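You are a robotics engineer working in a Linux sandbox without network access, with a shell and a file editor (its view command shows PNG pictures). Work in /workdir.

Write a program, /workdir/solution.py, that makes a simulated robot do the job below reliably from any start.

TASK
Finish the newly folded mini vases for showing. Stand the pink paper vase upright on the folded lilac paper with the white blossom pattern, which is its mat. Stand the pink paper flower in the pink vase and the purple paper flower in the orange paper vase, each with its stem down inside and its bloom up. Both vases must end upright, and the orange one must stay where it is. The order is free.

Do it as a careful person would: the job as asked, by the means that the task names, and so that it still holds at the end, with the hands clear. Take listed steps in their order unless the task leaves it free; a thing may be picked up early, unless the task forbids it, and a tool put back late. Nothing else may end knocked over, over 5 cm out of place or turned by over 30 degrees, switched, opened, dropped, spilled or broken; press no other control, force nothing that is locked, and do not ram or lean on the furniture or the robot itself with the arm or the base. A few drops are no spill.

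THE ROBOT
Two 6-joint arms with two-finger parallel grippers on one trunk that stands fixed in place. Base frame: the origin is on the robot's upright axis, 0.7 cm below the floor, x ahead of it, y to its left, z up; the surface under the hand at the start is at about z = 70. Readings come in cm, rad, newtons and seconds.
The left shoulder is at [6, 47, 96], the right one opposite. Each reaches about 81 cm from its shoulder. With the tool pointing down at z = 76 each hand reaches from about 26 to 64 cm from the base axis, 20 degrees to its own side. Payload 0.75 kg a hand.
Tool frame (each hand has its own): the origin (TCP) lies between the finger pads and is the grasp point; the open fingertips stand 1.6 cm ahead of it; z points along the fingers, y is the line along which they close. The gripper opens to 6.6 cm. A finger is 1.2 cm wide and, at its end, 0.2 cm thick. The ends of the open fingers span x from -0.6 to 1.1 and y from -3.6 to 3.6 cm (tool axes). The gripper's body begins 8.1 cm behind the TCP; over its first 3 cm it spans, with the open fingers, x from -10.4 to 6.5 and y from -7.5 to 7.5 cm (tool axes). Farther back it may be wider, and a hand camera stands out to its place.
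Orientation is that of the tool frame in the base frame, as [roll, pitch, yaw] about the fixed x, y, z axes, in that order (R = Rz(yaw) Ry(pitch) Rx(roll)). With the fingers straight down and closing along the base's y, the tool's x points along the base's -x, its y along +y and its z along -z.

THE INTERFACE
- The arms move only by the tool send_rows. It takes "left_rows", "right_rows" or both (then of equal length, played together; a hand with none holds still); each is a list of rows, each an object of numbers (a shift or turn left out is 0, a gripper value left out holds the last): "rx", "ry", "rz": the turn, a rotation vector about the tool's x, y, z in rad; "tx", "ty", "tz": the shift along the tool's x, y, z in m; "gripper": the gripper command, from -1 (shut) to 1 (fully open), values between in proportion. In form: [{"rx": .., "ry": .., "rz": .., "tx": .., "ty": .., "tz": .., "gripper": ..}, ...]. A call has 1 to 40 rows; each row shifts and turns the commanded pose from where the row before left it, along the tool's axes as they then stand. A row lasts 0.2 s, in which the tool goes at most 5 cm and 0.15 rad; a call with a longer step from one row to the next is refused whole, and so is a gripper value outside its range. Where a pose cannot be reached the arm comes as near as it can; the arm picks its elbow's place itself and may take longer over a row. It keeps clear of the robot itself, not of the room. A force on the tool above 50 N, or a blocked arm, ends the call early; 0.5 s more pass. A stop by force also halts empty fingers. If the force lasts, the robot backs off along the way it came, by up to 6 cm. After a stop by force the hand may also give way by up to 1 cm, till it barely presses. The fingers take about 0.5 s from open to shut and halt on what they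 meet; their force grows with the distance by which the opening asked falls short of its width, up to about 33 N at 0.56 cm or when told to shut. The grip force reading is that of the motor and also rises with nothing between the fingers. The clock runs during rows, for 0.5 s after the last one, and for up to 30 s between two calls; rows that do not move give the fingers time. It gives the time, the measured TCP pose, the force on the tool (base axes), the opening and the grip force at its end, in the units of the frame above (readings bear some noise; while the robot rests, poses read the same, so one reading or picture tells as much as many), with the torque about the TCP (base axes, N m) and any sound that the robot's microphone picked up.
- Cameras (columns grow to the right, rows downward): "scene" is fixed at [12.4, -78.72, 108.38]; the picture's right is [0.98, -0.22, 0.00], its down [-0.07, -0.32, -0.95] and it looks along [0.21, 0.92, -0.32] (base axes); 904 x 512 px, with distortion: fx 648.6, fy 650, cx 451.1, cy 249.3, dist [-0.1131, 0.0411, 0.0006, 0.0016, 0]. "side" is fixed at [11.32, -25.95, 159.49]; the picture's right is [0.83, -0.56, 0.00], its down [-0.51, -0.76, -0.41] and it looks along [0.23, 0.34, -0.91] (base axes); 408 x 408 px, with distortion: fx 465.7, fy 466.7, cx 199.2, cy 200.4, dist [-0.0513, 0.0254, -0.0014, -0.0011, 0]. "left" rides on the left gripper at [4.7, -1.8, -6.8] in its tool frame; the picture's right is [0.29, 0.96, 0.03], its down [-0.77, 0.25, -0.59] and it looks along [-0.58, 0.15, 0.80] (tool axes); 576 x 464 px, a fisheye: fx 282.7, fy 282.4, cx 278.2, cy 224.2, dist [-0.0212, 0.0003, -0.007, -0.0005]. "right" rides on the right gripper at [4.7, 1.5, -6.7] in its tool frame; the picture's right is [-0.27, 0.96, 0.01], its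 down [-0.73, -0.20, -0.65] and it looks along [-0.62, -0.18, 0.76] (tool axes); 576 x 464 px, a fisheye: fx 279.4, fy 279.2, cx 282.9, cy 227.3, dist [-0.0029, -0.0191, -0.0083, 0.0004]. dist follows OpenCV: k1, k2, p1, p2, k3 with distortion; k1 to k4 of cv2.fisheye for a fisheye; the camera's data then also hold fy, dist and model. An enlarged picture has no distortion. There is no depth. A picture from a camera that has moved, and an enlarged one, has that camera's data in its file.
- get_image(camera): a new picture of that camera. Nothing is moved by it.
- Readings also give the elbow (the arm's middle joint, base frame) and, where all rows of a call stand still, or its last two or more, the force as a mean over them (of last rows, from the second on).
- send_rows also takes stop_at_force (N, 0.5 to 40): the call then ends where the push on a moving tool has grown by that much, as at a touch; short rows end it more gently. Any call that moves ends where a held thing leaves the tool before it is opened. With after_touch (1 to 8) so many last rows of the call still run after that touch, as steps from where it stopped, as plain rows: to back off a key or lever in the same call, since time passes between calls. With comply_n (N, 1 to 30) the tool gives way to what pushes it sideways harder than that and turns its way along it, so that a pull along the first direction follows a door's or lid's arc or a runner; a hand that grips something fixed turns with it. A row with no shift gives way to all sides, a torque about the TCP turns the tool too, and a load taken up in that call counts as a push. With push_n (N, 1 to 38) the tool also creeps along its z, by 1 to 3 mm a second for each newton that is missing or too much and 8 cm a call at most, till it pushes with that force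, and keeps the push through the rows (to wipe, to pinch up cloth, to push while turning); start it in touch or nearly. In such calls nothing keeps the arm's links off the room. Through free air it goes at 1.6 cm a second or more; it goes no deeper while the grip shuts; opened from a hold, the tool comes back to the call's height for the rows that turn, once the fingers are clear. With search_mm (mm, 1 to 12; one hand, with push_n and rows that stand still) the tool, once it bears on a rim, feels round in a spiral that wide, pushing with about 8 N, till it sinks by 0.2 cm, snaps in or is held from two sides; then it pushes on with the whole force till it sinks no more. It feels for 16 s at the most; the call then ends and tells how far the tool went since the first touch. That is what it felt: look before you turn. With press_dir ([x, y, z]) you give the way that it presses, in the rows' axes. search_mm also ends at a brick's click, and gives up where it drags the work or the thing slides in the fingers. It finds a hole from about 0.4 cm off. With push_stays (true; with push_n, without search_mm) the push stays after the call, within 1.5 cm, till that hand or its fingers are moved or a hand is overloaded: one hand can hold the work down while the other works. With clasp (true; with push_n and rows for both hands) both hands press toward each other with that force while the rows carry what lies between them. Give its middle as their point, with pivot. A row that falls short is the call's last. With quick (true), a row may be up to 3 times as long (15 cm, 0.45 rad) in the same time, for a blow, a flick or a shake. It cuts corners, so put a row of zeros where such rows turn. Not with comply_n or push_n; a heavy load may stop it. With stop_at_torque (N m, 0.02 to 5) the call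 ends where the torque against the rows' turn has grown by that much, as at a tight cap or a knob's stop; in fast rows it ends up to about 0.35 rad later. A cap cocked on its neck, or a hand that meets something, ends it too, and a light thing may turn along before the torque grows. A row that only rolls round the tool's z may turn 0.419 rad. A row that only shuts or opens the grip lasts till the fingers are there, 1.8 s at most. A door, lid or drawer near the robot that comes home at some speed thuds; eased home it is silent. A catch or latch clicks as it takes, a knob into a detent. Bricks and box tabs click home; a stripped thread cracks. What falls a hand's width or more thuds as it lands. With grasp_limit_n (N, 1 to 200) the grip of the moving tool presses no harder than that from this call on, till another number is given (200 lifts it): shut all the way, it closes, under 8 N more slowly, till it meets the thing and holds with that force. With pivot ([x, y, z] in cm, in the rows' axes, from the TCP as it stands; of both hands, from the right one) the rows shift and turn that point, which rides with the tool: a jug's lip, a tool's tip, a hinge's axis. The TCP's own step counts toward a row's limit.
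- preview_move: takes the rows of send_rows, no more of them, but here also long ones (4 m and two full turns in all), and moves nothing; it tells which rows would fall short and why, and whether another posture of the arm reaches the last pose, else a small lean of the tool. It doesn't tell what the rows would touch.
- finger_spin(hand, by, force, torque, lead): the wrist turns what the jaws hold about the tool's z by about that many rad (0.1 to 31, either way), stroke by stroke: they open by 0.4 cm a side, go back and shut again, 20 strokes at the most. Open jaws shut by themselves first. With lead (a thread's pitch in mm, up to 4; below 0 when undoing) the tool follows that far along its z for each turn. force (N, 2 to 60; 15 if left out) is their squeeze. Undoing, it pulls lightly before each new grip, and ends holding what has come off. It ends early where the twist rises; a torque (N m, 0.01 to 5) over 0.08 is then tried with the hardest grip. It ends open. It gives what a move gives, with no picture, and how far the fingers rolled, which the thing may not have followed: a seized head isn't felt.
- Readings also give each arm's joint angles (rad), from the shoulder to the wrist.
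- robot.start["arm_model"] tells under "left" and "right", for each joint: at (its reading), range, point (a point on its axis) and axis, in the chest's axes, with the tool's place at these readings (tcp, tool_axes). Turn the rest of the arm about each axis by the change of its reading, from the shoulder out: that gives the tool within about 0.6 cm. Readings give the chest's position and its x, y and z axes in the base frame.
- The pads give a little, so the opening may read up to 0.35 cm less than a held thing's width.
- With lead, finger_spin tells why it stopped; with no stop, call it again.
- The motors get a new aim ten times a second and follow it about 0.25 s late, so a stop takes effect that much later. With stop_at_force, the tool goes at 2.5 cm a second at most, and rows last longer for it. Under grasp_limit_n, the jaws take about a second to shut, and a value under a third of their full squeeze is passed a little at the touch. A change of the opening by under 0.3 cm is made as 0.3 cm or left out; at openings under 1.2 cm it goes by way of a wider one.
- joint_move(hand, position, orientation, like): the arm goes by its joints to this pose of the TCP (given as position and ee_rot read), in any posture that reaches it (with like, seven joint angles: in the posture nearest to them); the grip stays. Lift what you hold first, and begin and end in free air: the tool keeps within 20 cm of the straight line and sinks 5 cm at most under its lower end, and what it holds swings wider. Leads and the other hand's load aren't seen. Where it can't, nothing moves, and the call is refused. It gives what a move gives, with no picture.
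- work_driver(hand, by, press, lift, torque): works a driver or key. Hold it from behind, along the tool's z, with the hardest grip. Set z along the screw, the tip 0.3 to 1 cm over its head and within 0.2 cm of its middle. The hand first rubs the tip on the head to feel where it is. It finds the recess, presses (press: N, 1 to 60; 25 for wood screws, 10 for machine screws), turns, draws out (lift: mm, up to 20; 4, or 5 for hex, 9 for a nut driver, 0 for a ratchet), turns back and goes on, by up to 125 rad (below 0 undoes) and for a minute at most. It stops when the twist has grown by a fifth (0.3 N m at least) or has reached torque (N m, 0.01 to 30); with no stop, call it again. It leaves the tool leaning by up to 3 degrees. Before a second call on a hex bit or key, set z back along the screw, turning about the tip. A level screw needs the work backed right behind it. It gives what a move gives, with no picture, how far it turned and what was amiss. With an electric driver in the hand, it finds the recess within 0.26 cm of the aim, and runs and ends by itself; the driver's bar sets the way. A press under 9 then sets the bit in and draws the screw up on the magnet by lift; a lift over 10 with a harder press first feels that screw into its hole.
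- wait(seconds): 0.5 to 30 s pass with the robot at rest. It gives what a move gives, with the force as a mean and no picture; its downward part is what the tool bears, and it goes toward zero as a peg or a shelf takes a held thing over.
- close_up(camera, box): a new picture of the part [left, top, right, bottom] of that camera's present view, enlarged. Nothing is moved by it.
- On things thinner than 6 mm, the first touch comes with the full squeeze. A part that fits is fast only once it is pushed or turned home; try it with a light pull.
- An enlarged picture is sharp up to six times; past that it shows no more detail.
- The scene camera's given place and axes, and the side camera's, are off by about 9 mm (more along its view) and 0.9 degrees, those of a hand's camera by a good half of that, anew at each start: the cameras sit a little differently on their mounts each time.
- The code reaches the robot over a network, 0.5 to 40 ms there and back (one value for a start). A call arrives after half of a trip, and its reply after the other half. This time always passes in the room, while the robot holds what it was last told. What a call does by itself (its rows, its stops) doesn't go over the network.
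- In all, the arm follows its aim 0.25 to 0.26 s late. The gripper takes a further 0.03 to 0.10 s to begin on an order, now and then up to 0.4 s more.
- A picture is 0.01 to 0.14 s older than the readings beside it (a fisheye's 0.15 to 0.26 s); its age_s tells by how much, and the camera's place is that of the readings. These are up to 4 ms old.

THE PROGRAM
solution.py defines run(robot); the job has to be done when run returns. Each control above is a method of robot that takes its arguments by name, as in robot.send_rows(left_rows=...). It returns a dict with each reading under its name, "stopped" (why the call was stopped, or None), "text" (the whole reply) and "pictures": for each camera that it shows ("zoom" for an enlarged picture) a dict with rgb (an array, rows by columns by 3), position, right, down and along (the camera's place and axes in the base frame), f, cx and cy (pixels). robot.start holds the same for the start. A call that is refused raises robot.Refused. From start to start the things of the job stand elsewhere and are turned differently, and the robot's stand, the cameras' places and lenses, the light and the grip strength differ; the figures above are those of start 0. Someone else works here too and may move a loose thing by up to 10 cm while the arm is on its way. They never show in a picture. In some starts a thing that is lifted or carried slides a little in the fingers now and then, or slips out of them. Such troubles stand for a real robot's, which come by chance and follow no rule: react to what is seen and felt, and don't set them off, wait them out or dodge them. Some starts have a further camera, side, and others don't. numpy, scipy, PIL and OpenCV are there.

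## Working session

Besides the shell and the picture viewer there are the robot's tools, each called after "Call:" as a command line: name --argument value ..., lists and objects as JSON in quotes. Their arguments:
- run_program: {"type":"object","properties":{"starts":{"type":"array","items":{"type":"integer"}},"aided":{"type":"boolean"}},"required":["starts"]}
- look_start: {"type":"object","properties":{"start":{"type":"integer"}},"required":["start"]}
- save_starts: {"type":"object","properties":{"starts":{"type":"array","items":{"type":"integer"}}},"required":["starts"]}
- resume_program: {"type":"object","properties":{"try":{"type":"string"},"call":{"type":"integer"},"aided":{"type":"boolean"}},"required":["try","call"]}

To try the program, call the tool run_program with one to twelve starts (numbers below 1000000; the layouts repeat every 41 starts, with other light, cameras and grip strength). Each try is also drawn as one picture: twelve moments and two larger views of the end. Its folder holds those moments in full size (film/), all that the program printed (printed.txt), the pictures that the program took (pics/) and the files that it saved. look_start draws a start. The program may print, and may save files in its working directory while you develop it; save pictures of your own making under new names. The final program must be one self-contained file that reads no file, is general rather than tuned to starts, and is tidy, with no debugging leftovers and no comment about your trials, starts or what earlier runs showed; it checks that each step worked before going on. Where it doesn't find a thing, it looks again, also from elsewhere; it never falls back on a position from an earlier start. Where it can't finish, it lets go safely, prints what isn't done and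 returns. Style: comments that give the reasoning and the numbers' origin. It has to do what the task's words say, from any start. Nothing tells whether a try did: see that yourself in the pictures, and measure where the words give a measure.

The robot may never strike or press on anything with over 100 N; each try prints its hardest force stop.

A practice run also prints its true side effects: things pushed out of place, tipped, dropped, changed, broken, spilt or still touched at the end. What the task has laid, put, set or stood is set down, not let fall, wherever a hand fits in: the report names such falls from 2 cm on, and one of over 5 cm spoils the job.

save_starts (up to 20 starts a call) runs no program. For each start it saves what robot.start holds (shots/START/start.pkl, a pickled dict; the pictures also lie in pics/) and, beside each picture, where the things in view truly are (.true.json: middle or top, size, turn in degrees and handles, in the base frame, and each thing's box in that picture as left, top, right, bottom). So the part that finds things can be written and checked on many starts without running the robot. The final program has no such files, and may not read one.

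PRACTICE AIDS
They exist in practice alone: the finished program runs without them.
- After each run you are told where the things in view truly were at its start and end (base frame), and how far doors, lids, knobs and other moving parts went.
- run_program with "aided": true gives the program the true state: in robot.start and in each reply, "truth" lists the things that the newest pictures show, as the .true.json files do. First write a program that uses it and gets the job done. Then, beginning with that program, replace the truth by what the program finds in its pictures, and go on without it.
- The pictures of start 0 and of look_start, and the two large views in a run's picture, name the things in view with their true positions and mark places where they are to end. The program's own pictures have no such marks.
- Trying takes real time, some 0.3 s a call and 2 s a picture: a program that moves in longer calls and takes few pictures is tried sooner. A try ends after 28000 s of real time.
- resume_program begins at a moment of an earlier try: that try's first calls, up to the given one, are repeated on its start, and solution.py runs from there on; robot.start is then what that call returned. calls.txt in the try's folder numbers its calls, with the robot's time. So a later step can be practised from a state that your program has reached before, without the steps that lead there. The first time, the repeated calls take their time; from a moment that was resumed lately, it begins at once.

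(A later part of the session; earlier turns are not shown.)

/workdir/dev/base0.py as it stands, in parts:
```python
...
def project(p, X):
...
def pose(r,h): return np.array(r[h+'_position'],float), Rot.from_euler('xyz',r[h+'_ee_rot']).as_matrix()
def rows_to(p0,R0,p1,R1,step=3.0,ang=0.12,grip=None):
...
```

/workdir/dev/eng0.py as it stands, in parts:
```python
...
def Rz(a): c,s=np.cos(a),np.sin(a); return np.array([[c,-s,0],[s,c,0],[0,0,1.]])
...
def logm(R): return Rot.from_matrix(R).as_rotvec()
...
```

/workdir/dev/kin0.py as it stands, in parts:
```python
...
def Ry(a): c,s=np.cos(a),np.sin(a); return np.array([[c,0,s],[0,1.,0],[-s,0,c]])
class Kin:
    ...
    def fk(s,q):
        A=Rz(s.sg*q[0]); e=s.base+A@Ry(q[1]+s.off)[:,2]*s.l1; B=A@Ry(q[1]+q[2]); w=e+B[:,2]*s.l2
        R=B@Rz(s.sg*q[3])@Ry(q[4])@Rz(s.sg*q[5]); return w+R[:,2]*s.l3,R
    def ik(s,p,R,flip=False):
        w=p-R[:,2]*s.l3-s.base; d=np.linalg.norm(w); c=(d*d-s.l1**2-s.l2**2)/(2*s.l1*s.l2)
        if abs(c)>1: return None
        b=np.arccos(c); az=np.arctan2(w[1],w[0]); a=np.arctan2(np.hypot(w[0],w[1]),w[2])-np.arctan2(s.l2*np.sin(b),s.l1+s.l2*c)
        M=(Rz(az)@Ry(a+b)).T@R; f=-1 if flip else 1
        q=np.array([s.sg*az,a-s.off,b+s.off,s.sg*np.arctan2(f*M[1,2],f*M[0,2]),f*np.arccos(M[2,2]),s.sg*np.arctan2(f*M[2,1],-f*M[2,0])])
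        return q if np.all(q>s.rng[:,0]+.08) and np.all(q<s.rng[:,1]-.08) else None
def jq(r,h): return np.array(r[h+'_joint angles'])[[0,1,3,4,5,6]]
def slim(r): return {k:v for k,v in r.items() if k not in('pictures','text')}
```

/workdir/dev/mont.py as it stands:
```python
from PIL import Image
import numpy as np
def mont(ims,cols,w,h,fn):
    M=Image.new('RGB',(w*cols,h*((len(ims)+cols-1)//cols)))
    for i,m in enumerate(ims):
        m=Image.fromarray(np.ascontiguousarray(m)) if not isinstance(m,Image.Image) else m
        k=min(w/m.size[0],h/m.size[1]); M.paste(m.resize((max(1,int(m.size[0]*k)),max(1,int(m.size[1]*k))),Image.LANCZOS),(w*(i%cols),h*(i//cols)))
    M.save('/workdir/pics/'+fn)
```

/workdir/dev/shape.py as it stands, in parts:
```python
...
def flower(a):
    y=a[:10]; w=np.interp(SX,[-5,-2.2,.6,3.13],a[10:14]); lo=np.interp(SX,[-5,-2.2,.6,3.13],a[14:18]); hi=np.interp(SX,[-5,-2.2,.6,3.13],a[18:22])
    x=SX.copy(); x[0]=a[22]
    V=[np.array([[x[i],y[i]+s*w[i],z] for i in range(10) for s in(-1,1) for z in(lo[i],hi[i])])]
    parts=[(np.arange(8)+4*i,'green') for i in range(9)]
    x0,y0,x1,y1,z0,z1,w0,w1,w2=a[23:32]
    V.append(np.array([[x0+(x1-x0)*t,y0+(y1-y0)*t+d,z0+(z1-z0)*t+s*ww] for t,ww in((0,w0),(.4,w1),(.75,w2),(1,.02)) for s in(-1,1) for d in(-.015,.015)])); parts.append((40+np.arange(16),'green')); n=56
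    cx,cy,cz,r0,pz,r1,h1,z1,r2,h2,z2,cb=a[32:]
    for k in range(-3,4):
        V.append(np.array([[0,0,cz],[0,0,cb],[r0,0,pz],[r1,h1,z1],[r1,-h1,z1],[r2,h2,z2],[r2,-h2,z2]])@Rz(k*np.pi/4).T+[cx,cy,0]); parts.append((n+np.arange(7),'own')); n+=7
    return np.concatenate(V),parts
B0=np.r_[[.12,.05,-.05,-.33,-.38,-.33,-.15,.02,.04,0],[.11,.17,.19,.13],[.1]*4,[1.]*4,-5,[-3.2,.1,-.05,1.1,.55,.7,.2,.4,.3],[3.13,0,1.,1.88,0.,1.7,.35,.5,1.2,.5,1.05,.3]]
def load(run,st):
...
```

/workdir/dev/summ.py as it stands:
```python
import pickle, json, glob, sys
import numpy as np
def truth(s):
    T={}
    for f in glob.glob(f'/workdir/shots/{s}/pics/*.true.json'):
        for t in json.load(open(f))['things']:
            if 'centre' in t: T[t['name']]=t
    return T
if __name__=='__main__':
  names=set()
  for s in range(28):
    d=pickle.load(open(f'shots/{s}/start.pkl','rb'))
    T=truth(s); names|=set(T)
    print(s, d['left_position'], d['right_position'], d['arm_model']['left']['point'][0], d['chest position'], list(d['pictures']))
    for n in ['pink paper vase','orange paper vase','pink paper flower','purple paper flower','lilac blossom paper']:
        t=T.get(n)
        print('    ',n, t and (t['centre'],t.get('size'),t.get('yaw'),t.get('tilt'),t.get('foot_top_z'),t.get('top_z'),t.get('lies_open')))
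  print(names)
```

View /workdir/pics/a.png

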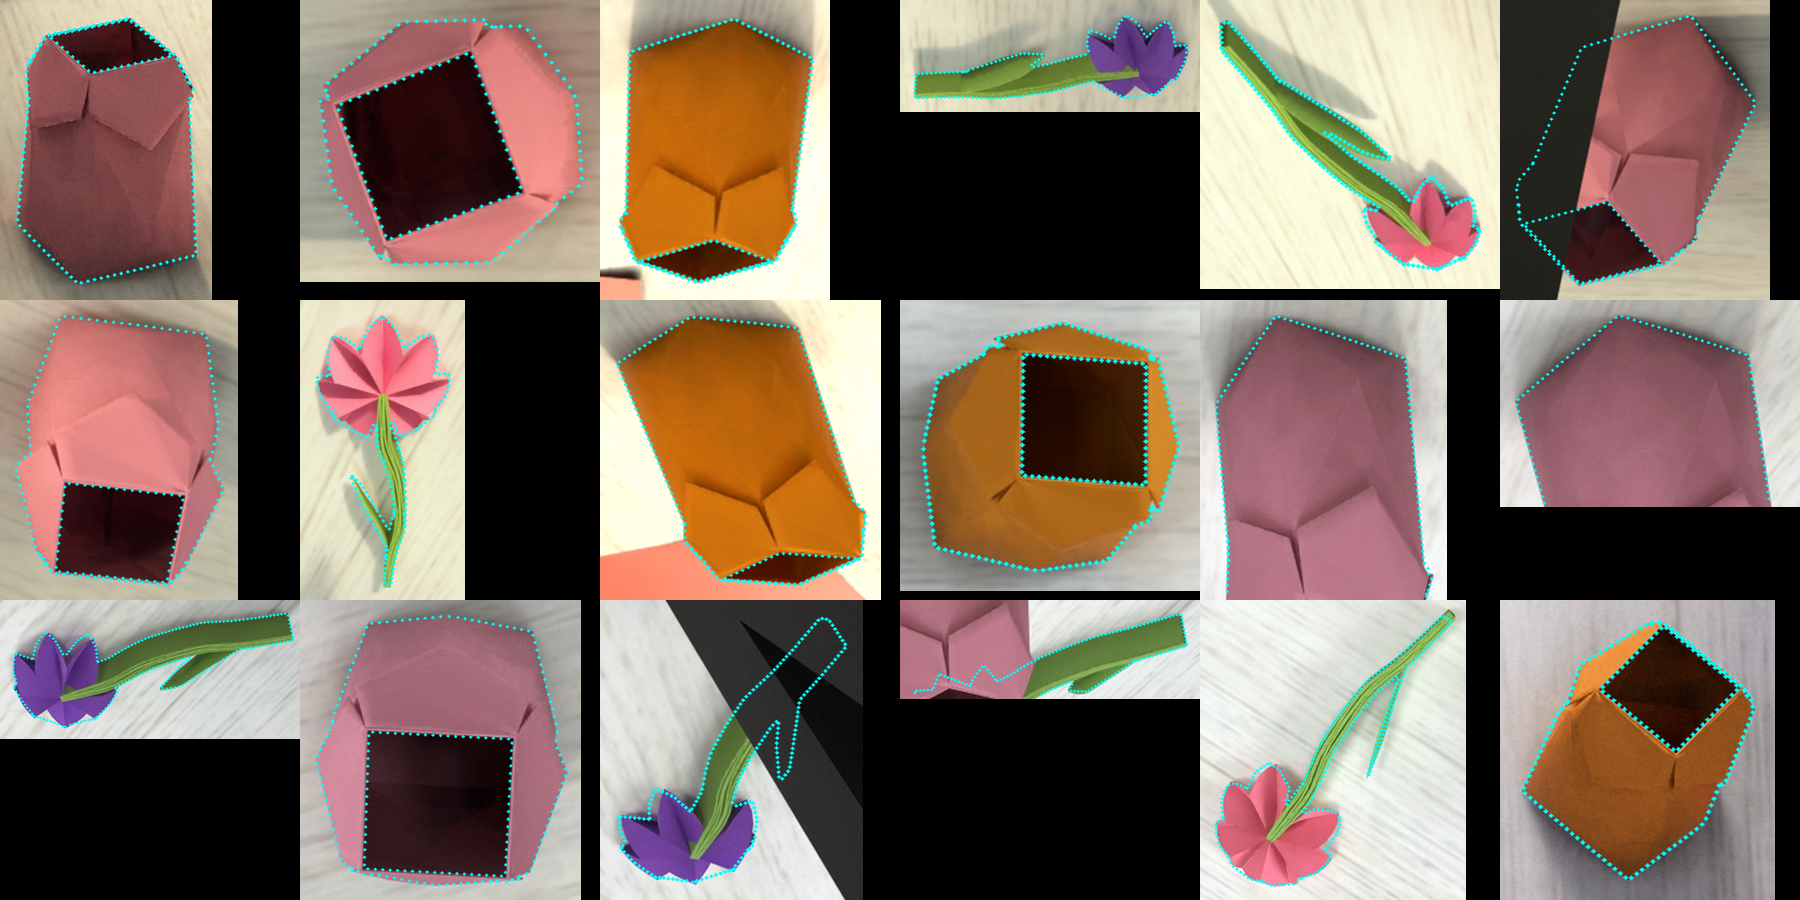

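```bash
cd /workdir/dev; python3 - <<'E'
s=open('shape.py').read()
s=s.replace("cb=a[32:]","cb=a[32:44]").replace("@Rz(k*np.pi/4).T+[cx,cy,0])","*[a[54+k],a[61+k],1]@Rz(k*np.pi/4+a[47+k]).T+[cx,cy,0])").replace("1.2,.5,1.05,.3]]","1.2,.5,1.05,.3],[0]*7,[1]*14]")
open('shape.py','w').write(s)
E
python3 shape.py | tail -9 | head -5
cat > herr.py <<'E'
from eng0 import *
exec(open('kin0.py').read())
np.set_printoptions(precision=2,suppress=True,linewidth=200)
S=pickle.load(open('shape.pkl','rb')); K=Kin(pickle.load(open('../shots/0/start.pkl','rb')),'right')
def jac(q):
    p,R=K.fk(q); return np.array([np.r_[K.fk(q+1e-5*e)[0]-p,logm(K.fk(q+1e-5*e)[1]@R.T)]*1e5 for e in np.eye(6)]).T
for k,hs in enumerate(S['hands']):
    print()
    for r,p0,R0,p,R,H in hs[:22 if k==0 else 9]:
        sd=np.sqrt(np.diag(np.linalg.inv(H))); q=jq(r,'right'); e=np.r_[p-p0,logm(R@R0.T)]
        print(q,'| w',e[:3],np.round(e[3:]*57.3,1),'| tool',R0.T@e[:3],np.round(R0.T@e[3:]*57.3,1),'|',round(sd[3:].max()*57,1))
E
python3 herr.py
```

```text
14 189 {'vase': [0.006, 0.021], 'flower': [0.01, 0.047]}
[1.179 5.329 1.653 2.155 0.096 1.292 1.515 1.233 4.676 2.172 3.521 1.573 1.449 4.394 1.12  1.672]
[ 0.02  -0.087 -0.201 -0.436 -0.444 -0.381 -0.199  0.003 -0.015  0.     0.104  0.169  0.219  0.189  0.022  0.017  0.037  0.202  0.934  0.915  0.932  1.055 -4.982 -3.268 -0.099 -0.058  1.08   0.461
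  0.649  0.455  0.433  0.391  3.091 -0.004  1.14   1.891  0.01   1.725  0.363  0.428  1.293  0.605  0.94  -0.014 -0.136 -0.098 -0.05   0.     0.049  0.093  0.126  1.035  1.027  1.019  1.018  1.019
  1.027  1.036  0.997  1.004  1.01   1.011  1.022  1.022  1.   ]

[0.78 0.78 1.28 0.38 1.57 0.61] | w [ 0.19 -0.94 -1.36] [-3.8  0.3 -0.3] | tool [-0.88 -0.95  1.04] [3.  0.6 2.4] | 0.2
[ 0.17  1.    0.76  0.19  1.73 -2.65] | w [-0.93  0.51 -0.72] [-2.9  2.1 -1.4] | tool [-0.68 -0.18  1.06] [-2.6 -1.1  2.6] | 0.1
[ 0.35  0.22  2.04  0.3   0.95 -1.9 ] | w [-0.22  0.76 -1.05] [-1.9  2.1 -0.7] | tool [-0.49 -0.18  1.21] [-2.5  0.7  1.4] | 0.0
[ 0.51  0.33  1.93 -0.17  0.59 -2.67] | w [-0.17  0.16 -1.46] [-2.   1.  -1.1] | tool [-0.58 -0.18  1.35] [-2.1 -1.3  0.5] | 1.0
[0.83 0.47 1.72 0.43 0.88 1.62] | w [-0.18 -0.79 -1.6 ] [-2.6  1.3 -0.4] | tool [-1.12 -0.57  1.29] [ 2.1 -1.6  1.2] | 0.2
[ 0.51  0.37  1.91 -0.27  0.71 -2.2 ] | w [ 0.01  0.07 -1.41] [-1.8  0.9 -1.5] | tool [-0.34 -0.1   1.37] [-2.2 -0.5  1. ] | 0.2
[ 0.78  0.11  2.06 -0.08  1.03 -0.93] | w [ 0.62  0.11 -1.24] [-2.5  0.2 -1.5] | tool [-0.11 -0.64  1.23] [-0.8  2.4  1.4] | 0.0
[ 0.44  0.7   1.26  0.01  1.22 -2.96] | w [-0.71 -0.19 -1.13] [-2.3  1.1 -1.6] | tool [-0.67  0.01  1.16] [-1.8 -1.6  1.7] | 0.3
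[ 0.77  0.55  1.43 -0.05  1.08 -2.74] | w [-0.37 -0.27 -1.36] [-2.6  0.6 -1.4] | tool [-0.57  0.09  1.31] [-2.3 -1.5  1.1] | 0.5
[0.46 0.34 1.96 0.38 0.52 2.37] | w [-0.45  0.16 -1.66] [-1.2  2.5 -0.3] | tool [-0.77 -0.44  1.48] [ 1.1 -2.4  0.8] | 0.2
[-0.05  0.09  2.26  0.66  1.09 -2.26] | w [-0.17  1.43 -0.55] [-0.6  3.2  0.3] | tool [-0.86 -0.17  1.26] [-2.8 -0.1  1.6] | 0.0
[ 0.75  0.35  2.   -0.64  0.93 -1.09] | w [ 0.93 -0.19 -1.07] [-1.7 -1.1 -1.7] | tool [ 0.13 -0.58  1.3 ] [-1.   2.   1.3] | 0.2
[ 0.4   0.43  1.65  0.21  1.17 -2.17] | w [-0.45  0.52 -0.97] [-2.5  1.7 -1. ] | tool [-0.45 -0.13  1.09] [-2.7  0.2  1.6] | 0.1
[ 0.45  0.43  1.64 -0.06  0.91 -2.81] | w [-0.4  -0.05 -1.39] [-1.7  1.3 -1.6] | tool [-0.63 -0.01  1.31] [-1.8 -1.6  1.3] | 0.2
[0.84 0.44 1.78 0.33 0.69 2.19] | w [-0.37 -0.63 -1.7 ] [-2.2  1.3 -0.5] | tool [-1.16 -0.37  1.4 ] [ 1.1 -2.3  0.9] | 0.2
[-0.3   0.75  1.3   0.53  1.71 -2.48] | w [-0.36  1.32 -0.12] [-1.4  3.7  0.3] | tool [-0.83 -0.33  1.04] [-2.9 -0.6  2.6] | 0.0
[ 0.83  0.59  1.49 -0.02  0.98 -2.96] | w [-0.36 -0.6  -1.38] [-2.3  0.6 -1.5] | tool [-0.76  0.24  1.33] [-1.6 -1.9  1.4] | 0.2
[ 0.53  0.28  2.06 -0.14  0.91 -0.81] | w [ 0.66 -0.01 -1.18] [-2.4  0.7 -1.3] | tool [-0.27 -0.67  1.14] [-0.5  2.5  1.3] | 0.0
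[ 0.73  0.27  1.88 -0.14  1.02 -1.5 ] | w [ 0.21  0.12 -1.3 ] [-2.3  0.3 -1.6] | tool [-0.1  -0.27  1.29] [-1.9  1.5  1.4] | 0.1
[ 0.8   0.5   1.71 -0.05  0.94  1.81] | w [ 0.41 -1.26 -1.18] [-2.6  0.1 -1.4] | tool [-1.22 -0.35  1.23] [ 1.5 -2.1  1.3] | 0.7
[ 0.79  0.07  2.11 -0.05  1.01 -0.81] | w [ 0.66  0.07 -1.21] [-2.5  0.3 -1.4] | tool [-0.11 -0.68  1.2 ] [-0.5  2.5  1.4] | 0.0
[ 0.42  0.19  2.29  0.13  0.57 -0.88] | w [ 0.66  0.43 -1.2 ] [-1.5  1.9 -0.8] | tool [-0.51 -0.44  1.27] [-1.1  2.1  0.9] | 0.0

[ 0.34  0.51  1.19  0.25  1.47 -1.75] | w [-0.01  0.58 -1.13] [-5.3 -3.7  1.1] | tool [-0.23 -0.26  1.23] [ 0.5  6.4 -1.2] | 0.1
[ 0.39  0.49  1.39 -0.07  1.   -2.88] | w [ 0.03  0.9  -0.42] [-3.9 -3.3  2.8] | tool [ 0.06 -0.88  0.45] [-3.5  2.6 -3.9] | 0.5
[ 0.72  0.68  0.91 -0.21  1.41 -2.16] | w [ 0.21  1.11 -0.34] [-3.3 -5.2  1.4] | tool [-0.14 -1.13  0.31] [-1.5  5.8 -1.8] | 0.1
[ 0.26  0.32  1.52 -0.08  1.34 -1.47] | w [ 0.44  0.26 -0.34] [-5.4 -3.7  2.5] | tool [-0.2  -0.49  0.31] [ 2.9  6.  -2.1] | 0.1
[ 0.06  0.32  1.54  0.6   1.41 -1.88] | w [-0.56  0.56 -1.62] [-6.1 -1.5  1.5] | tool [0.35 0.43 1.71] [-0.8  6.3 -1.3] | 0.0
[ 0.58  0.39  1.56 -0.53  1.18 -1.48] | w [0.59 1.23 0.29] [-3.4 -5.5  4.1] | tool [-0.37 -1.24 -0.52] [ 3.8  6.2 -2.7] | 0.6
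[ 0.02  0.79  0.83  0.73  1.88 -1.96] | w [-0.59  1.26 -1.87] [-6.5 -0.8 -0.1] | tool [ 0.38 -0.1   2.3 ] [-1.7  6.   1.8] | 0.1
[-0.21  0.03  2.2   0.77  0.98 -1.89] | w [-0.89  0.55 -1.37] [-5.5  0.3  3.4] | tool [0.64 1.   1.24] [-0.6  5.3 -3.6] | 0.0
[ 0.61  0.62  0.93 -0.1   1.57 -1.7 ] | w [ 0.31  0.84 -0.54] [-4.  -5.3  0.8] | tool [-0.46 -0.79  0.5 ] [ 1.3  6.5 -0.7] | 0.1

[0.7  1.14 0.58 0.36 1.92 0.67] | w [ 0.11 -0.14 -1.2 ] [ 1.6  0.2 -1.9] | tool [-0.77 -0.15  0.93] [-2.4  0.1  0.6] | 0.2
[ 0.22  0.89  1.06  0.2   1.57 -2.63] | w [-1.15  0.85 -0.37] [ 2.1  0.5 -2.3] | tool [-1.09 -0.44  0.89] [ 2.6 -1.1  1.3] | 0.1
[ 0.33  0.45  1.69  0.27  1.08 -1.87] | w [-0.25  1.31 -0.51] [ 2.5  0.4 -2.7] | tool [-1.11 -0.41  0.8 ] [ 1.5 -2.4  2.4] | 0.0
[0.57 0.45 1.88 0.48 0.85 1.31] | w [ 0.08 -0.62 -1.06] [ 0.8  0.2 -3.1] | tool [-0.91 -0.22  0.79] [-1.3  0.8  2.8] | 0.2
[ 0.76  0.55  1.49 -0.28  0.98 -1.99] | w [-0.92  0.54 -1.27] [ 2.3  1.3 -2.3] | tool [-1.33 -0.29  0.95] [ 1.2 -1.8  2.7] | 0.4
[ 0.45  0.09  2.18 -0.11  0.91 -1.24] | w [-0.08  1.03 -1.08] [ 2.7  0.1 -2.7] | tool [-1.12 -0.11  0.99] [ 0.1 -2.7  2.7] | 0.1
[ 0.7   0.79  0.95 -0.05  1.28 -2.82] | w [-1.18  0.07 -0.99] [ 2.   1.4 -1.6] | tool [-1.19 -0.51  0.84] [ 2.1 -0.5  1.9] | 0.2
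[0.56 0.28 2.06 0.34 0.46 2.48] | w [-0.51 -0.4  -1.1 ] [ 1.2  0.8 -2.9] | tool [-1.   -0.17  0.77] [0.1 0.5 3.2] | 0.2
[ 0.01  0.28  1.95  0.65  1.14 -2.15] | w [0.33 1.3  0.04] [ 2.1  0.1 -2.9] | tool [-1.01 -0.62  0.64] [ 2.  -2.   2.2] | 0.0
```

```bash
cd /workdir/dev; cat > herr2.py <<'E'
exec(open('herr.py').read().split('for k,hs')[0])
def grav(q):
    def U(q):
        A=Rz(K.sg*q[0]); e=A@Ry(q[1]+K.off)[:,2]*K.l1; B=A@Ry(q[1]+q[2]); w=e+B[:,2]*K.l2; p,R=K.fk(q)
        return .8*e[2]*.7+.75*(e[2]+w[2])/2+.75*(w+R@[-1,0,8])[2]
    return np.array([-(U(q+1e-5*e)-U(q))*1e5 for e in np.eye(6)])*.0981
def skew(v): return np.array([[0,-v[2],v[1]],[v[2],0,-v[0]],[-v[1],v[0],0]])
def feats(r,p0,R0):
    q=jq(r,'right'); J=jac(q); Z=np.zeros((3,3)); I=np.eye(3)
    tau=J.T@np.r_[np.array(r['right_ft_force'])/100,r['right_wrist_torque']]
    return dict(off=(J/57.3,3),tool=(np.r_[R0,Z],1),toolr=(np.r_[Z,R0]/57.3,.5),base=(np.r_[I,Z],1),baser=(np.r_[-skew(p0-K.base),I]/57.3,1),sag=(J*grav(q)/57.3,2),sgn=(J*np.tanh(grav(q)/.05)/57.3,.5),fr=(J*tau/57.3,1),gain=(J*(q-[.5,.4,1.6,0,1.1,0])/57.3,1),rot=(np.r_[Z,I]/57.3,3))
for use in (['off','tool','toolr'],['off','tool','toolr','base'],['off','tool','toolr','sag'],['off','tool','toolr','sag','base'],['off','tool','toolr','sag','base','gain'],['off','tool','toolr','sag','base','sgn','fr']):
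  print(use)
  for hs in S['hands']:
    A=[];b=[];W=[]
    for r,p0,R0,p,R,H in hs:
        F=feats(r,p0,R0); A.append(np.concatenate([F[u][0] for u in use],1)); b.append(np.r_[p-p0,logm(R@R0.T)]); W.append(np.linalg.inv(np.linalg.inv(H)+np.diag([.05]*3+[.003]*3)**2))
    sg=np.concatenate([[F[u][1]]*F[u][0].shape[1] for u in use])
    x=np.linalg.solve(sum(a.T@w@a for a,w in zip(A,W))+np.diag(1/sg**2.),sum(a.T@w@y for a,w,y in zip(A,W,b)))
    res=np.array([y-a@x for a,y in zip(A,b)])*[1,1,1,57,57,57]
    print('  ',np.median(np.abs(res),0)*1.48,*np.split(x.round(1),np.cumsum([F[u][0].shape[1] for u in use])[:-1]))
E
python3 herr2.py
```

```text
['off', 'tool', 'toolr']
   [0.15 0.15 0.05 0.34 0.27 0.11] [ 0.   0.7 -1.3 -1.7  2.4  2.4] [-0.7 -0.5  1.3] [-0.1 -0.1  0. ]
   [0.18 0.12 0.08 0.21 0.34 0.13] [ 2.7 -0.1  0.4 -6.3 -1.6  1.9] [-0.3 -0.1  0.6] [ 0.7 -0.1  0.1]
   [0.1  0.07 0.06 0.16 0.27 0.06] [-0.6 -0.4  0.7  2.2 -0.8  0.7] [-1.  -0.3  0.9] [ 0.2 -0.7  0. ]
['off', 'tool', 'toolr', 'base']
   [0.03 0.03 0.04 0.1  0.14 0.05] [ 0.5  0.1 -0.1 -1.7  2.1  2.8] [-0.7 -0.3  1.1] [ 0.  -0.   0.1] [ 0.7  0.  -0.1]
   [0.03 0.03 0.09 0.14 0.19 0.08] [ 1.8  0.4 -0.1 -6.4 -1.7  1.1] [-0.2 -0.2  0.6] [ 0.6 -0.1  0. ] [-0.6  0.6  0.2]
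   [0.02 0.04 0.03 0.1  0.13 0.05] [-0.5 -0.1  0.   2.2 -0.7  0.8] [-1.  -0.3  1. ] [ 0.1 -0.7  0. ] [-0.3 -0.3 -0. ]
['off', 'tool', 'toolr', 'sag']
   [0.11 0.16 0.09 0.31 0.26 0.12] [ 0.1  1.5 -1.1 -1.9  2.3  2.5] [-0.7 -0.4  1.2] [-0.1 -0.1  0. ] [ 0.  -0.1 -0.1 -1.9  0.3 -0.1]
   [0.14 0.12 0.07 0.29 0.36 0.12] [ 2.7 -0.6 -0.4 -6.3 -1.8  1.9] [-0.2 -0.1  0.6] [ 0.7 -0.1  0.1] [ 0.   0.1  0.3  0.4 -1.4  0.1]
   [0.08 0.07 0.07 0.15 0.22 0.05] [-0.7 -0.8  0.5  2.4 -0.9  0.6] [-1.  -0.3  1. ] [ 0.1 -0.7  0. ] [ 0.   0.   0.1  1.  -0.5 -0. ]
['off', 'tool', 'toolr', 'sag', 'base']
   [0.04 0.03 0.04 0.08 0.11 0.06] [ 0.6  0.4 -0.2 -1.7  2.1  2.8] [-0.7 -0.3  1.2] [ 0.  -0.   0.1] [ 0.  -0.  -0.   0.1  0.3  0. ] [0.7 0.  0.1]
   [0.04 0.04 0.08 0.11 0.19 0.05] [ 1.8  0.2 -1.9 -6.4 -1.7  1.1] [-0.2 -0.2  0.4] [ 0.6 -0.1  0. ] [ 0.  -0.   0.7 -0.3 -0.8  0.1] [-0.5  0.7  0. ]
   [0.02 0.04 0.03 0.09 0.12 0.04] [-0.5 -0.1  0.1  2.2 -0.7  0.8] [-1.  -0.3  1. ] [ 0.1 -0.7  0. ] [ 0.   0.  -0.1 -0.1 -0.1 -0. ] [-0.3 -0.3 -0. ]
['off', 'tool', 'toolr', 'sag', 'base', 'gain']
   [0.04 0.03 0.05 0.07 0.11 0.05] [ 0.5  0.1 -0.5 -1.7  2.2  2.8] [-0.7 -0.3  1.3] [ 0.  -0.   0.1] [ 0.   0.   0.1 -0.2  0.4  0. ] [0.7 0.  0.1] [ 0.1 -0.   0.3 -0.2  0.2  0. ]
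   [0.03 0.03 0.06 0.14 0.19 0.08] [ 1.8 -0.5 -2.5 -6.4 -1.7  1.2] [-0.2 -0.2  0.5] [ 0.6 -0.1  0. ] [ 0.   0.1  0.7 -0.4 -0.1  0.1] [-0.6  0.6  0.1] [-0.1 -0.4  0.5 -0.1  0.4  0. ]
   [0.03 0.04 0.03 0.09 0.12 0.05] [-0.5  0.1 -0.1  2.2 -0.7  0.8] [-1.  -0.3  1. ] [ 0.1 -0.7  0. ] [ 0.  -0.   0.  -0.2 -0.2 -0. ] [-0.3 -0.3 -0. ] [ 0.   0.2  0.1 -0.1  0.   0. ]
['off', 'tool', 'toolr', 'sag', 'base', 'sgn', 'fr']
   [0.04 0.03 0.04 0.08 0.12 0.06] [ 0.6  0.4 -0.2 -1.7  2.1  2.8] [-0.7 -0.3  1.2] [ 0.  -0.   0.1] [ 0.  -0.  -0.  -0.   0.4  0. ] [ 0.7 -0.   0.1] [ 0.  0. -0.  0. -0.  0.] [-0.   0.  -0.   0.1  0.   0.1]
   [0.04 0.04 0.08 0.1  0.15 0.06] [ 1.8  0.2 -1.8 -6.4 -1.7  1.1] [-0.2 -0.2  0.4] [ 0.6 -0.1  0. ] [ 0.  -0.   0.6 -0.2 -1.3  0.1] [-0.5  0.7  0. ] [ 0.   0.  -0.  -0.   0.1  0.1] [ 0.   0.  -0.   0.   0.  -0.4]
   [0.02 0.04 0.03 0.09 0.1  0.03] [-0.5 -0.1  0.1  2.2 -0.7  0.8] [-1.  -0.3  1. ] [ 0.1 -0.7  0. ] [ 0.   0.  -0.1 -0.1 -0.1 -0. ] [-0.3 -0.3 -0. ] [ 0. -0.  0. -0. -0. -0.] [-0.  -0.   0.   0.  -0.   0.2]
```

```bash
cd /workdir; cat dev/base0.py dev/kin0.py - > solution.py <<'E'
def run(robot):
    s=robot.start
    log=dict(steps=[],fing=[],body=[])
    h='right'; K=Kin(s,h); st=dict(q=jq(s,h)); st['p'],st['R']=pose(s,h)
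    def go(qn,step=.14,hold=0):
        q=st['q']; m=int(np.ceil(np.abs(qn-q).sum()/step)); rows=[]
        for t in np.linspace(0,1,m+1)[1:]:
            p1,R1=K.fk(q+(qn-q)*t); rows+=rows_to(st['p'],st['R'],p1,R1,4.5,.145); st['p'],st['R']=p1,R1
        rows+=[dict(tx=0.)]*hold
        for i in range(0,len(rows),40): r=robot.send_rows(right_rows=rows[i:i+40])
        st['q']=qn; return r
    for g in (1,.4,-.2,-.6,-1,1):
        r=robot.send_rows(right_rows=[dict(gripper=g),{'tx':0.}],left_rows=[dict(gripper=g),{'tx':0.}])
        for hh in('left','right'):
            log['fing'].append((hh,g,slim(r),dict(robot.close_up(camera=hh,box=[130,60,430,300])['pictures']['zoom']),dict(robot.get_image(camera=hh)['pictures'][hh])))
    cam=s['pictures']['scene']; p=np.array([42,-15,92.]); v=p+[0,0,10]-cam['position']; az=np.arctan2(v[1],v[0])
    for a in (az-np.pi/2,az):
        r=go(K.ik(p,Rz(a)@Ry(np.pi))); u=project(cam,p+[0,0,12])[0]
        r=go(K.ik(p-[0,0,9],Rz(a)@Ry(np.pi))); u=project(cam,p+[0,0,3])[0]
        log['body'].append((slim(r),dict(robot.close_up(camera='scene',box=[u[0]-130,max(u[1]-130,0),u[0]+130,u[1]+130])['pictures']['zoom'])))
    q0=K.ik(np.array([48,-25,84.]),Rz(.3)@Ry(np.pi-.4)); r=go(q0)
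    for j in range(6):
        for k in (1,2,3,4,5,4,3,2,1,0,-1,-2,-1,0):
            q=q0.copy(); q[j]+=k*[.003,.012,.006,.008,.006,.008][j]; r=go(q); log['steps'].append((j,q,slim(r)))
    pickle.dump(log,open('log.pkl','wb'))
E
```

```text
(no output)
```

Call:
run_program --starts '[0]' --aided true

```text
start 0: the program ran to its end; ended at 82 s after 121 calls; force stops 0; side effects: pink vase lies mostly off the cloth; picture: runs/006_start0/film.png
truly, at the start (base frame, cm): pink paper vase middle [32.0, -13.2, 72.5], turned 102.0 degrees; lilac blossom paper middle [51.5, -9.5, 70.2], its own corners [[55.6, -3.0, 70.1], [54.0, -16.8, 70.1], [54.0, -16.8, 70.1], [55.6, -3.0, 70.1]], 51% lying open; purple paper flower middle [31.0, 1.0, 70.5], turned -175.0 degrees; orange paper vase top [41.1, 11.0, 70.2], turned 36.0 degrees; pink paper flower middle [39.9, -25.4, 70.5], turned 108.0 degrees; pink paper vase top [32.0, -13.2, 70.2], turned 102.0 degrees; bone folder middle [46.7, -35.9, 70.3], turned -18.0 degrees; orange paper vase middle [41.1, 11.0, 72.5], turned 36.0 degrees; wooden plaque middle [36.9, -43.1, 70.2], turned -69.0 degrees; eraser middle [45.1, -44.9, 70.6], turned -86.0 degrees; yellow paper cube figure middle [62.2, -27.6, 71.2], turned 104.0 degrees; cotton swab middle [58.3, 3.6, 73.3], turned -123.0 degrees; cotton swab middle [58.5, 3.5, 73.3], turned -4.0 degrees; black felt pen cap middle [57.1, -46.2, 70.6], turned -91.0 degrees; cotton swab middle [58.7, 2.9, 73.3], turned -31.0 degrees; cotton swab middle [59.0, 2.7, 73.7], turned -6.0 degrees
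truly, at the end (base frame, cm): pink paper vase middle [32.0, -13.2, 72.5], turned 102.0 degrees; lilac blossom paper middle [51.5, -9.5, 70.2], its own corners [[55.6, -3.0, 70.1], [54.0, -16.8, 70.1], [54.0, -16.8, 70.1], [55.6, -3.0, 70.1]], 51% lying open; purple paper flower middle [31.0, 1.0, 70.5], turned -175.0 degrees; orange paper vase top [41.1, 11.0, 70.2], turned 36.0 degrees; pink paper flower middle [39.9, -25.4, 70.5], turned 108.0 degrees; pink paper vase top [32.0, -13.2, 70.2], turned 102.0 degrees; bone folder middle [46.7, -35.9, 70.3], turned -18.0 degrees; yellow paper cube figure middle [62.2, -27.6, 71.2], turned 104.0 degrees; red paper cube figure middle [65.3, -22.3, 71.2], turned -80.0 degrees; eraser middle [45.1, -44.9, 70.6], turned -86.0 degrees; wooden plaque middle [36.9, -43.1, 70.2], turned -69.0 degrees; black felt pen cap middle [57.1, -46.2, 70.6], turned -91.0 degrees; orange paper vase middle [41.1, 11.0, 72.5], turned 36.0 degrees; black felt pen middle [61.8, -46.2, 70.6], turned -91.0 degrees; pink felt pen cap middle [57.3, -50.7, 70.6], turned -84.0 degrees; red pencil middle [75.9, -18.7, 70.7], turned -97.0 degrees
```

```bash
cd /workdir/dev; cat > an3.py <<'E'
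from base0 import *
from mont import *
exec(open('kin0.py').read())
np.set_printoptions(precision=1,suppress=True,linewidth=200)
L=pickle.load(open('../runs/006_start0/log.pkl','rb')); s=pickle.load(open('../shots/0/start.pkl','rb')); K=Kin(s,'right')
for j in range(6):
    S=[x for x in L['steps'] if x[0]==j]; q0=S[-1][1]
    print(j,'cmd',np.array([x[1][j]-q0[j] for x in S])*1000); print('  got',np.array([jq(x[2],'right')[j]-q0[j] for x in S])*1000); print('  ik ',np.array([K.ik(*pose(x[2],'right'))[j]-q0[j] for x in S])*1000)
ims=[]
for h,g,r,z,f in L['fing'][:10]:
    if g in(.4,-.2): continue
    p,R=pose(r,h); gap=r[h+'_finger_gap']; im=z['rgb'].copy(); print(h,g,gap,r[h+'_grip_force'])
    for sy in(-1,1):
        for x in(-.6,.6): cv2.circle(im,tuple(project(z,p+R@[x,sy*gap/2,1.6])[0].astype(int)),3,(0,255,255),-1)
    ims.append(im)
mont(ims[0::2]+ims[1::2],3,500,400,'a.png')
ims=[]
for k,(r,z) in enumerate(L['body']):
    p,R=K.fk(jq(r,'right')+np.radians([.5,.1,-.1,-1.7,2.1,2.8])); p=p+[.7,0,-.1]
    E=Rot.from_rotvec(np.radians([-.248,-.436,-.512])).as_matrix(); z=dict(z); z['position']=z['position']+[.513,1.054,-.797]
    for a in('right','down','along'): z[a]=E@z[a]
    A,Z=np.meshgrid(np.arange(-16,12,.04),np.arange(-26,4,.04))
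    P=np.stack([A,A*0,Z] if k==0 else [A*0,A,Z],-1).reshape(-1,3)@R.T+p
    u=project(z,P).reshape(A.shape+(2,)).astype(np.float32); im=cv2.remap(z['rgb'],u[...,0],u[...,1],cv2.INTER_CUBIC); im=((im/255.)**.6*255).astype(np.uint8)
    im[::50,::3]=255; im[::3,::50]=255; im[650]=(255,0,0); im[:,400]=(255,0,0); ims.append(im); print(R.T@(z['position']-p))
mont(ims,2,700,750,'b.png')
E
python3 an3.py
```

```text
0 cmd [ 3.  6.  9. 12. 15. 12.  9.  6.  3.  0. -3. -6. -3.  0.]
  got [-0.1  1.9  3.9  8.9 10.9 10.9  8.9  5.9  5.9  3.9 -1.1 -5.1 -5.1 -3.1]
  ik  [ 0.2  1.8  4.7  8.1 11.1 11.1  8.2  6.2  5.2  3.1 -1.6 -4.3 -5.1 -3.8]
1 cmd [ 12.  24.  36.  48.  60.  48.  36.  24.  12.   0. -12. -24. -12.   0.]
  got [28.5 28.5 28.5 39.5 49.5 49.5 49.5 49.5 42.5 30.5 19.5  7.5  7.5  7.5]
  ik  [25.7 25.9 26.3 37.3 48.  48.  47.5 47.6 41.2 29.3 17.6  5.8  5.1  5.8]
2 cmd [  6.  12.  18.  24.  30.  24.  18.  12.   6.   0.  -6. -12.  -6.   0.]
  got [-0.7 -0.7  4.3 10.3 17.3 17.3 17.3 15.3  4.3  3.3 -7.7 -7.7 -7.7 -7.7]
  ik  [ 3.2  1.3  7.4 12.7 19.1 18.5 18.3 16.9  5.8  5.1 -3.7 -4.6 -5.2 -5.2]
3 cmd [  8.  16.  24.  32.  40.  32.  24.  16.   8.   0.  -8. -16.  -8.   0.]
  got [  6.5  13.5  18.5  29.5  41.5  43.5  29.5  13.5  13.5  -0.5  -3.5  -5.5 -10.5  -3.5]
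  ik  [  6.7  14.   15.4  29.5  43.6  43.3  27.8  11.5  11.5   1.7  -3.1  -7.3 -13.9  -3.3]
4 cmd [  6.  12.  18.  24.  30.  24.  18.  12.   6.   0.  -6. -12.  -6.   0.]
  got [ 7.4 14.4 14.4 21.4 28.4 30.4 28.4 18.4 18.4  7.4  7.4 -4.6 -4.6  4.4]
  ik  [ 5.8 14.4 14.4 20.  27.4 28.4 26.7 15.8 16.2  7.5  6.5 -7.1 -4.   1.3]
5 cmd [  8.  16.  24.  32.  40.  32.  24.  16.   8.   0.  -8. -16.  -8.   0.]
  got [ 7.  7. 22. 36. 34. 31. 24. 20. 17. 17.  0.  0.  0.  0.]
  ik  [10.1 10.1 20.6 30.7 36.6 33.7 28.4 22.9 17.1 21.9  3.8  2.9  2.6  2.6]
left 1 6.59 0.0
right 1 6.59 0.0
left -0.6 1.29 0.1
right -0.6 1.29 0.0
left -1 0.0 25.5
right -1 0.0 25.8
[ -1.3 -69.8 -21.4]
[ 69.8  -1.5 -21.4]
```

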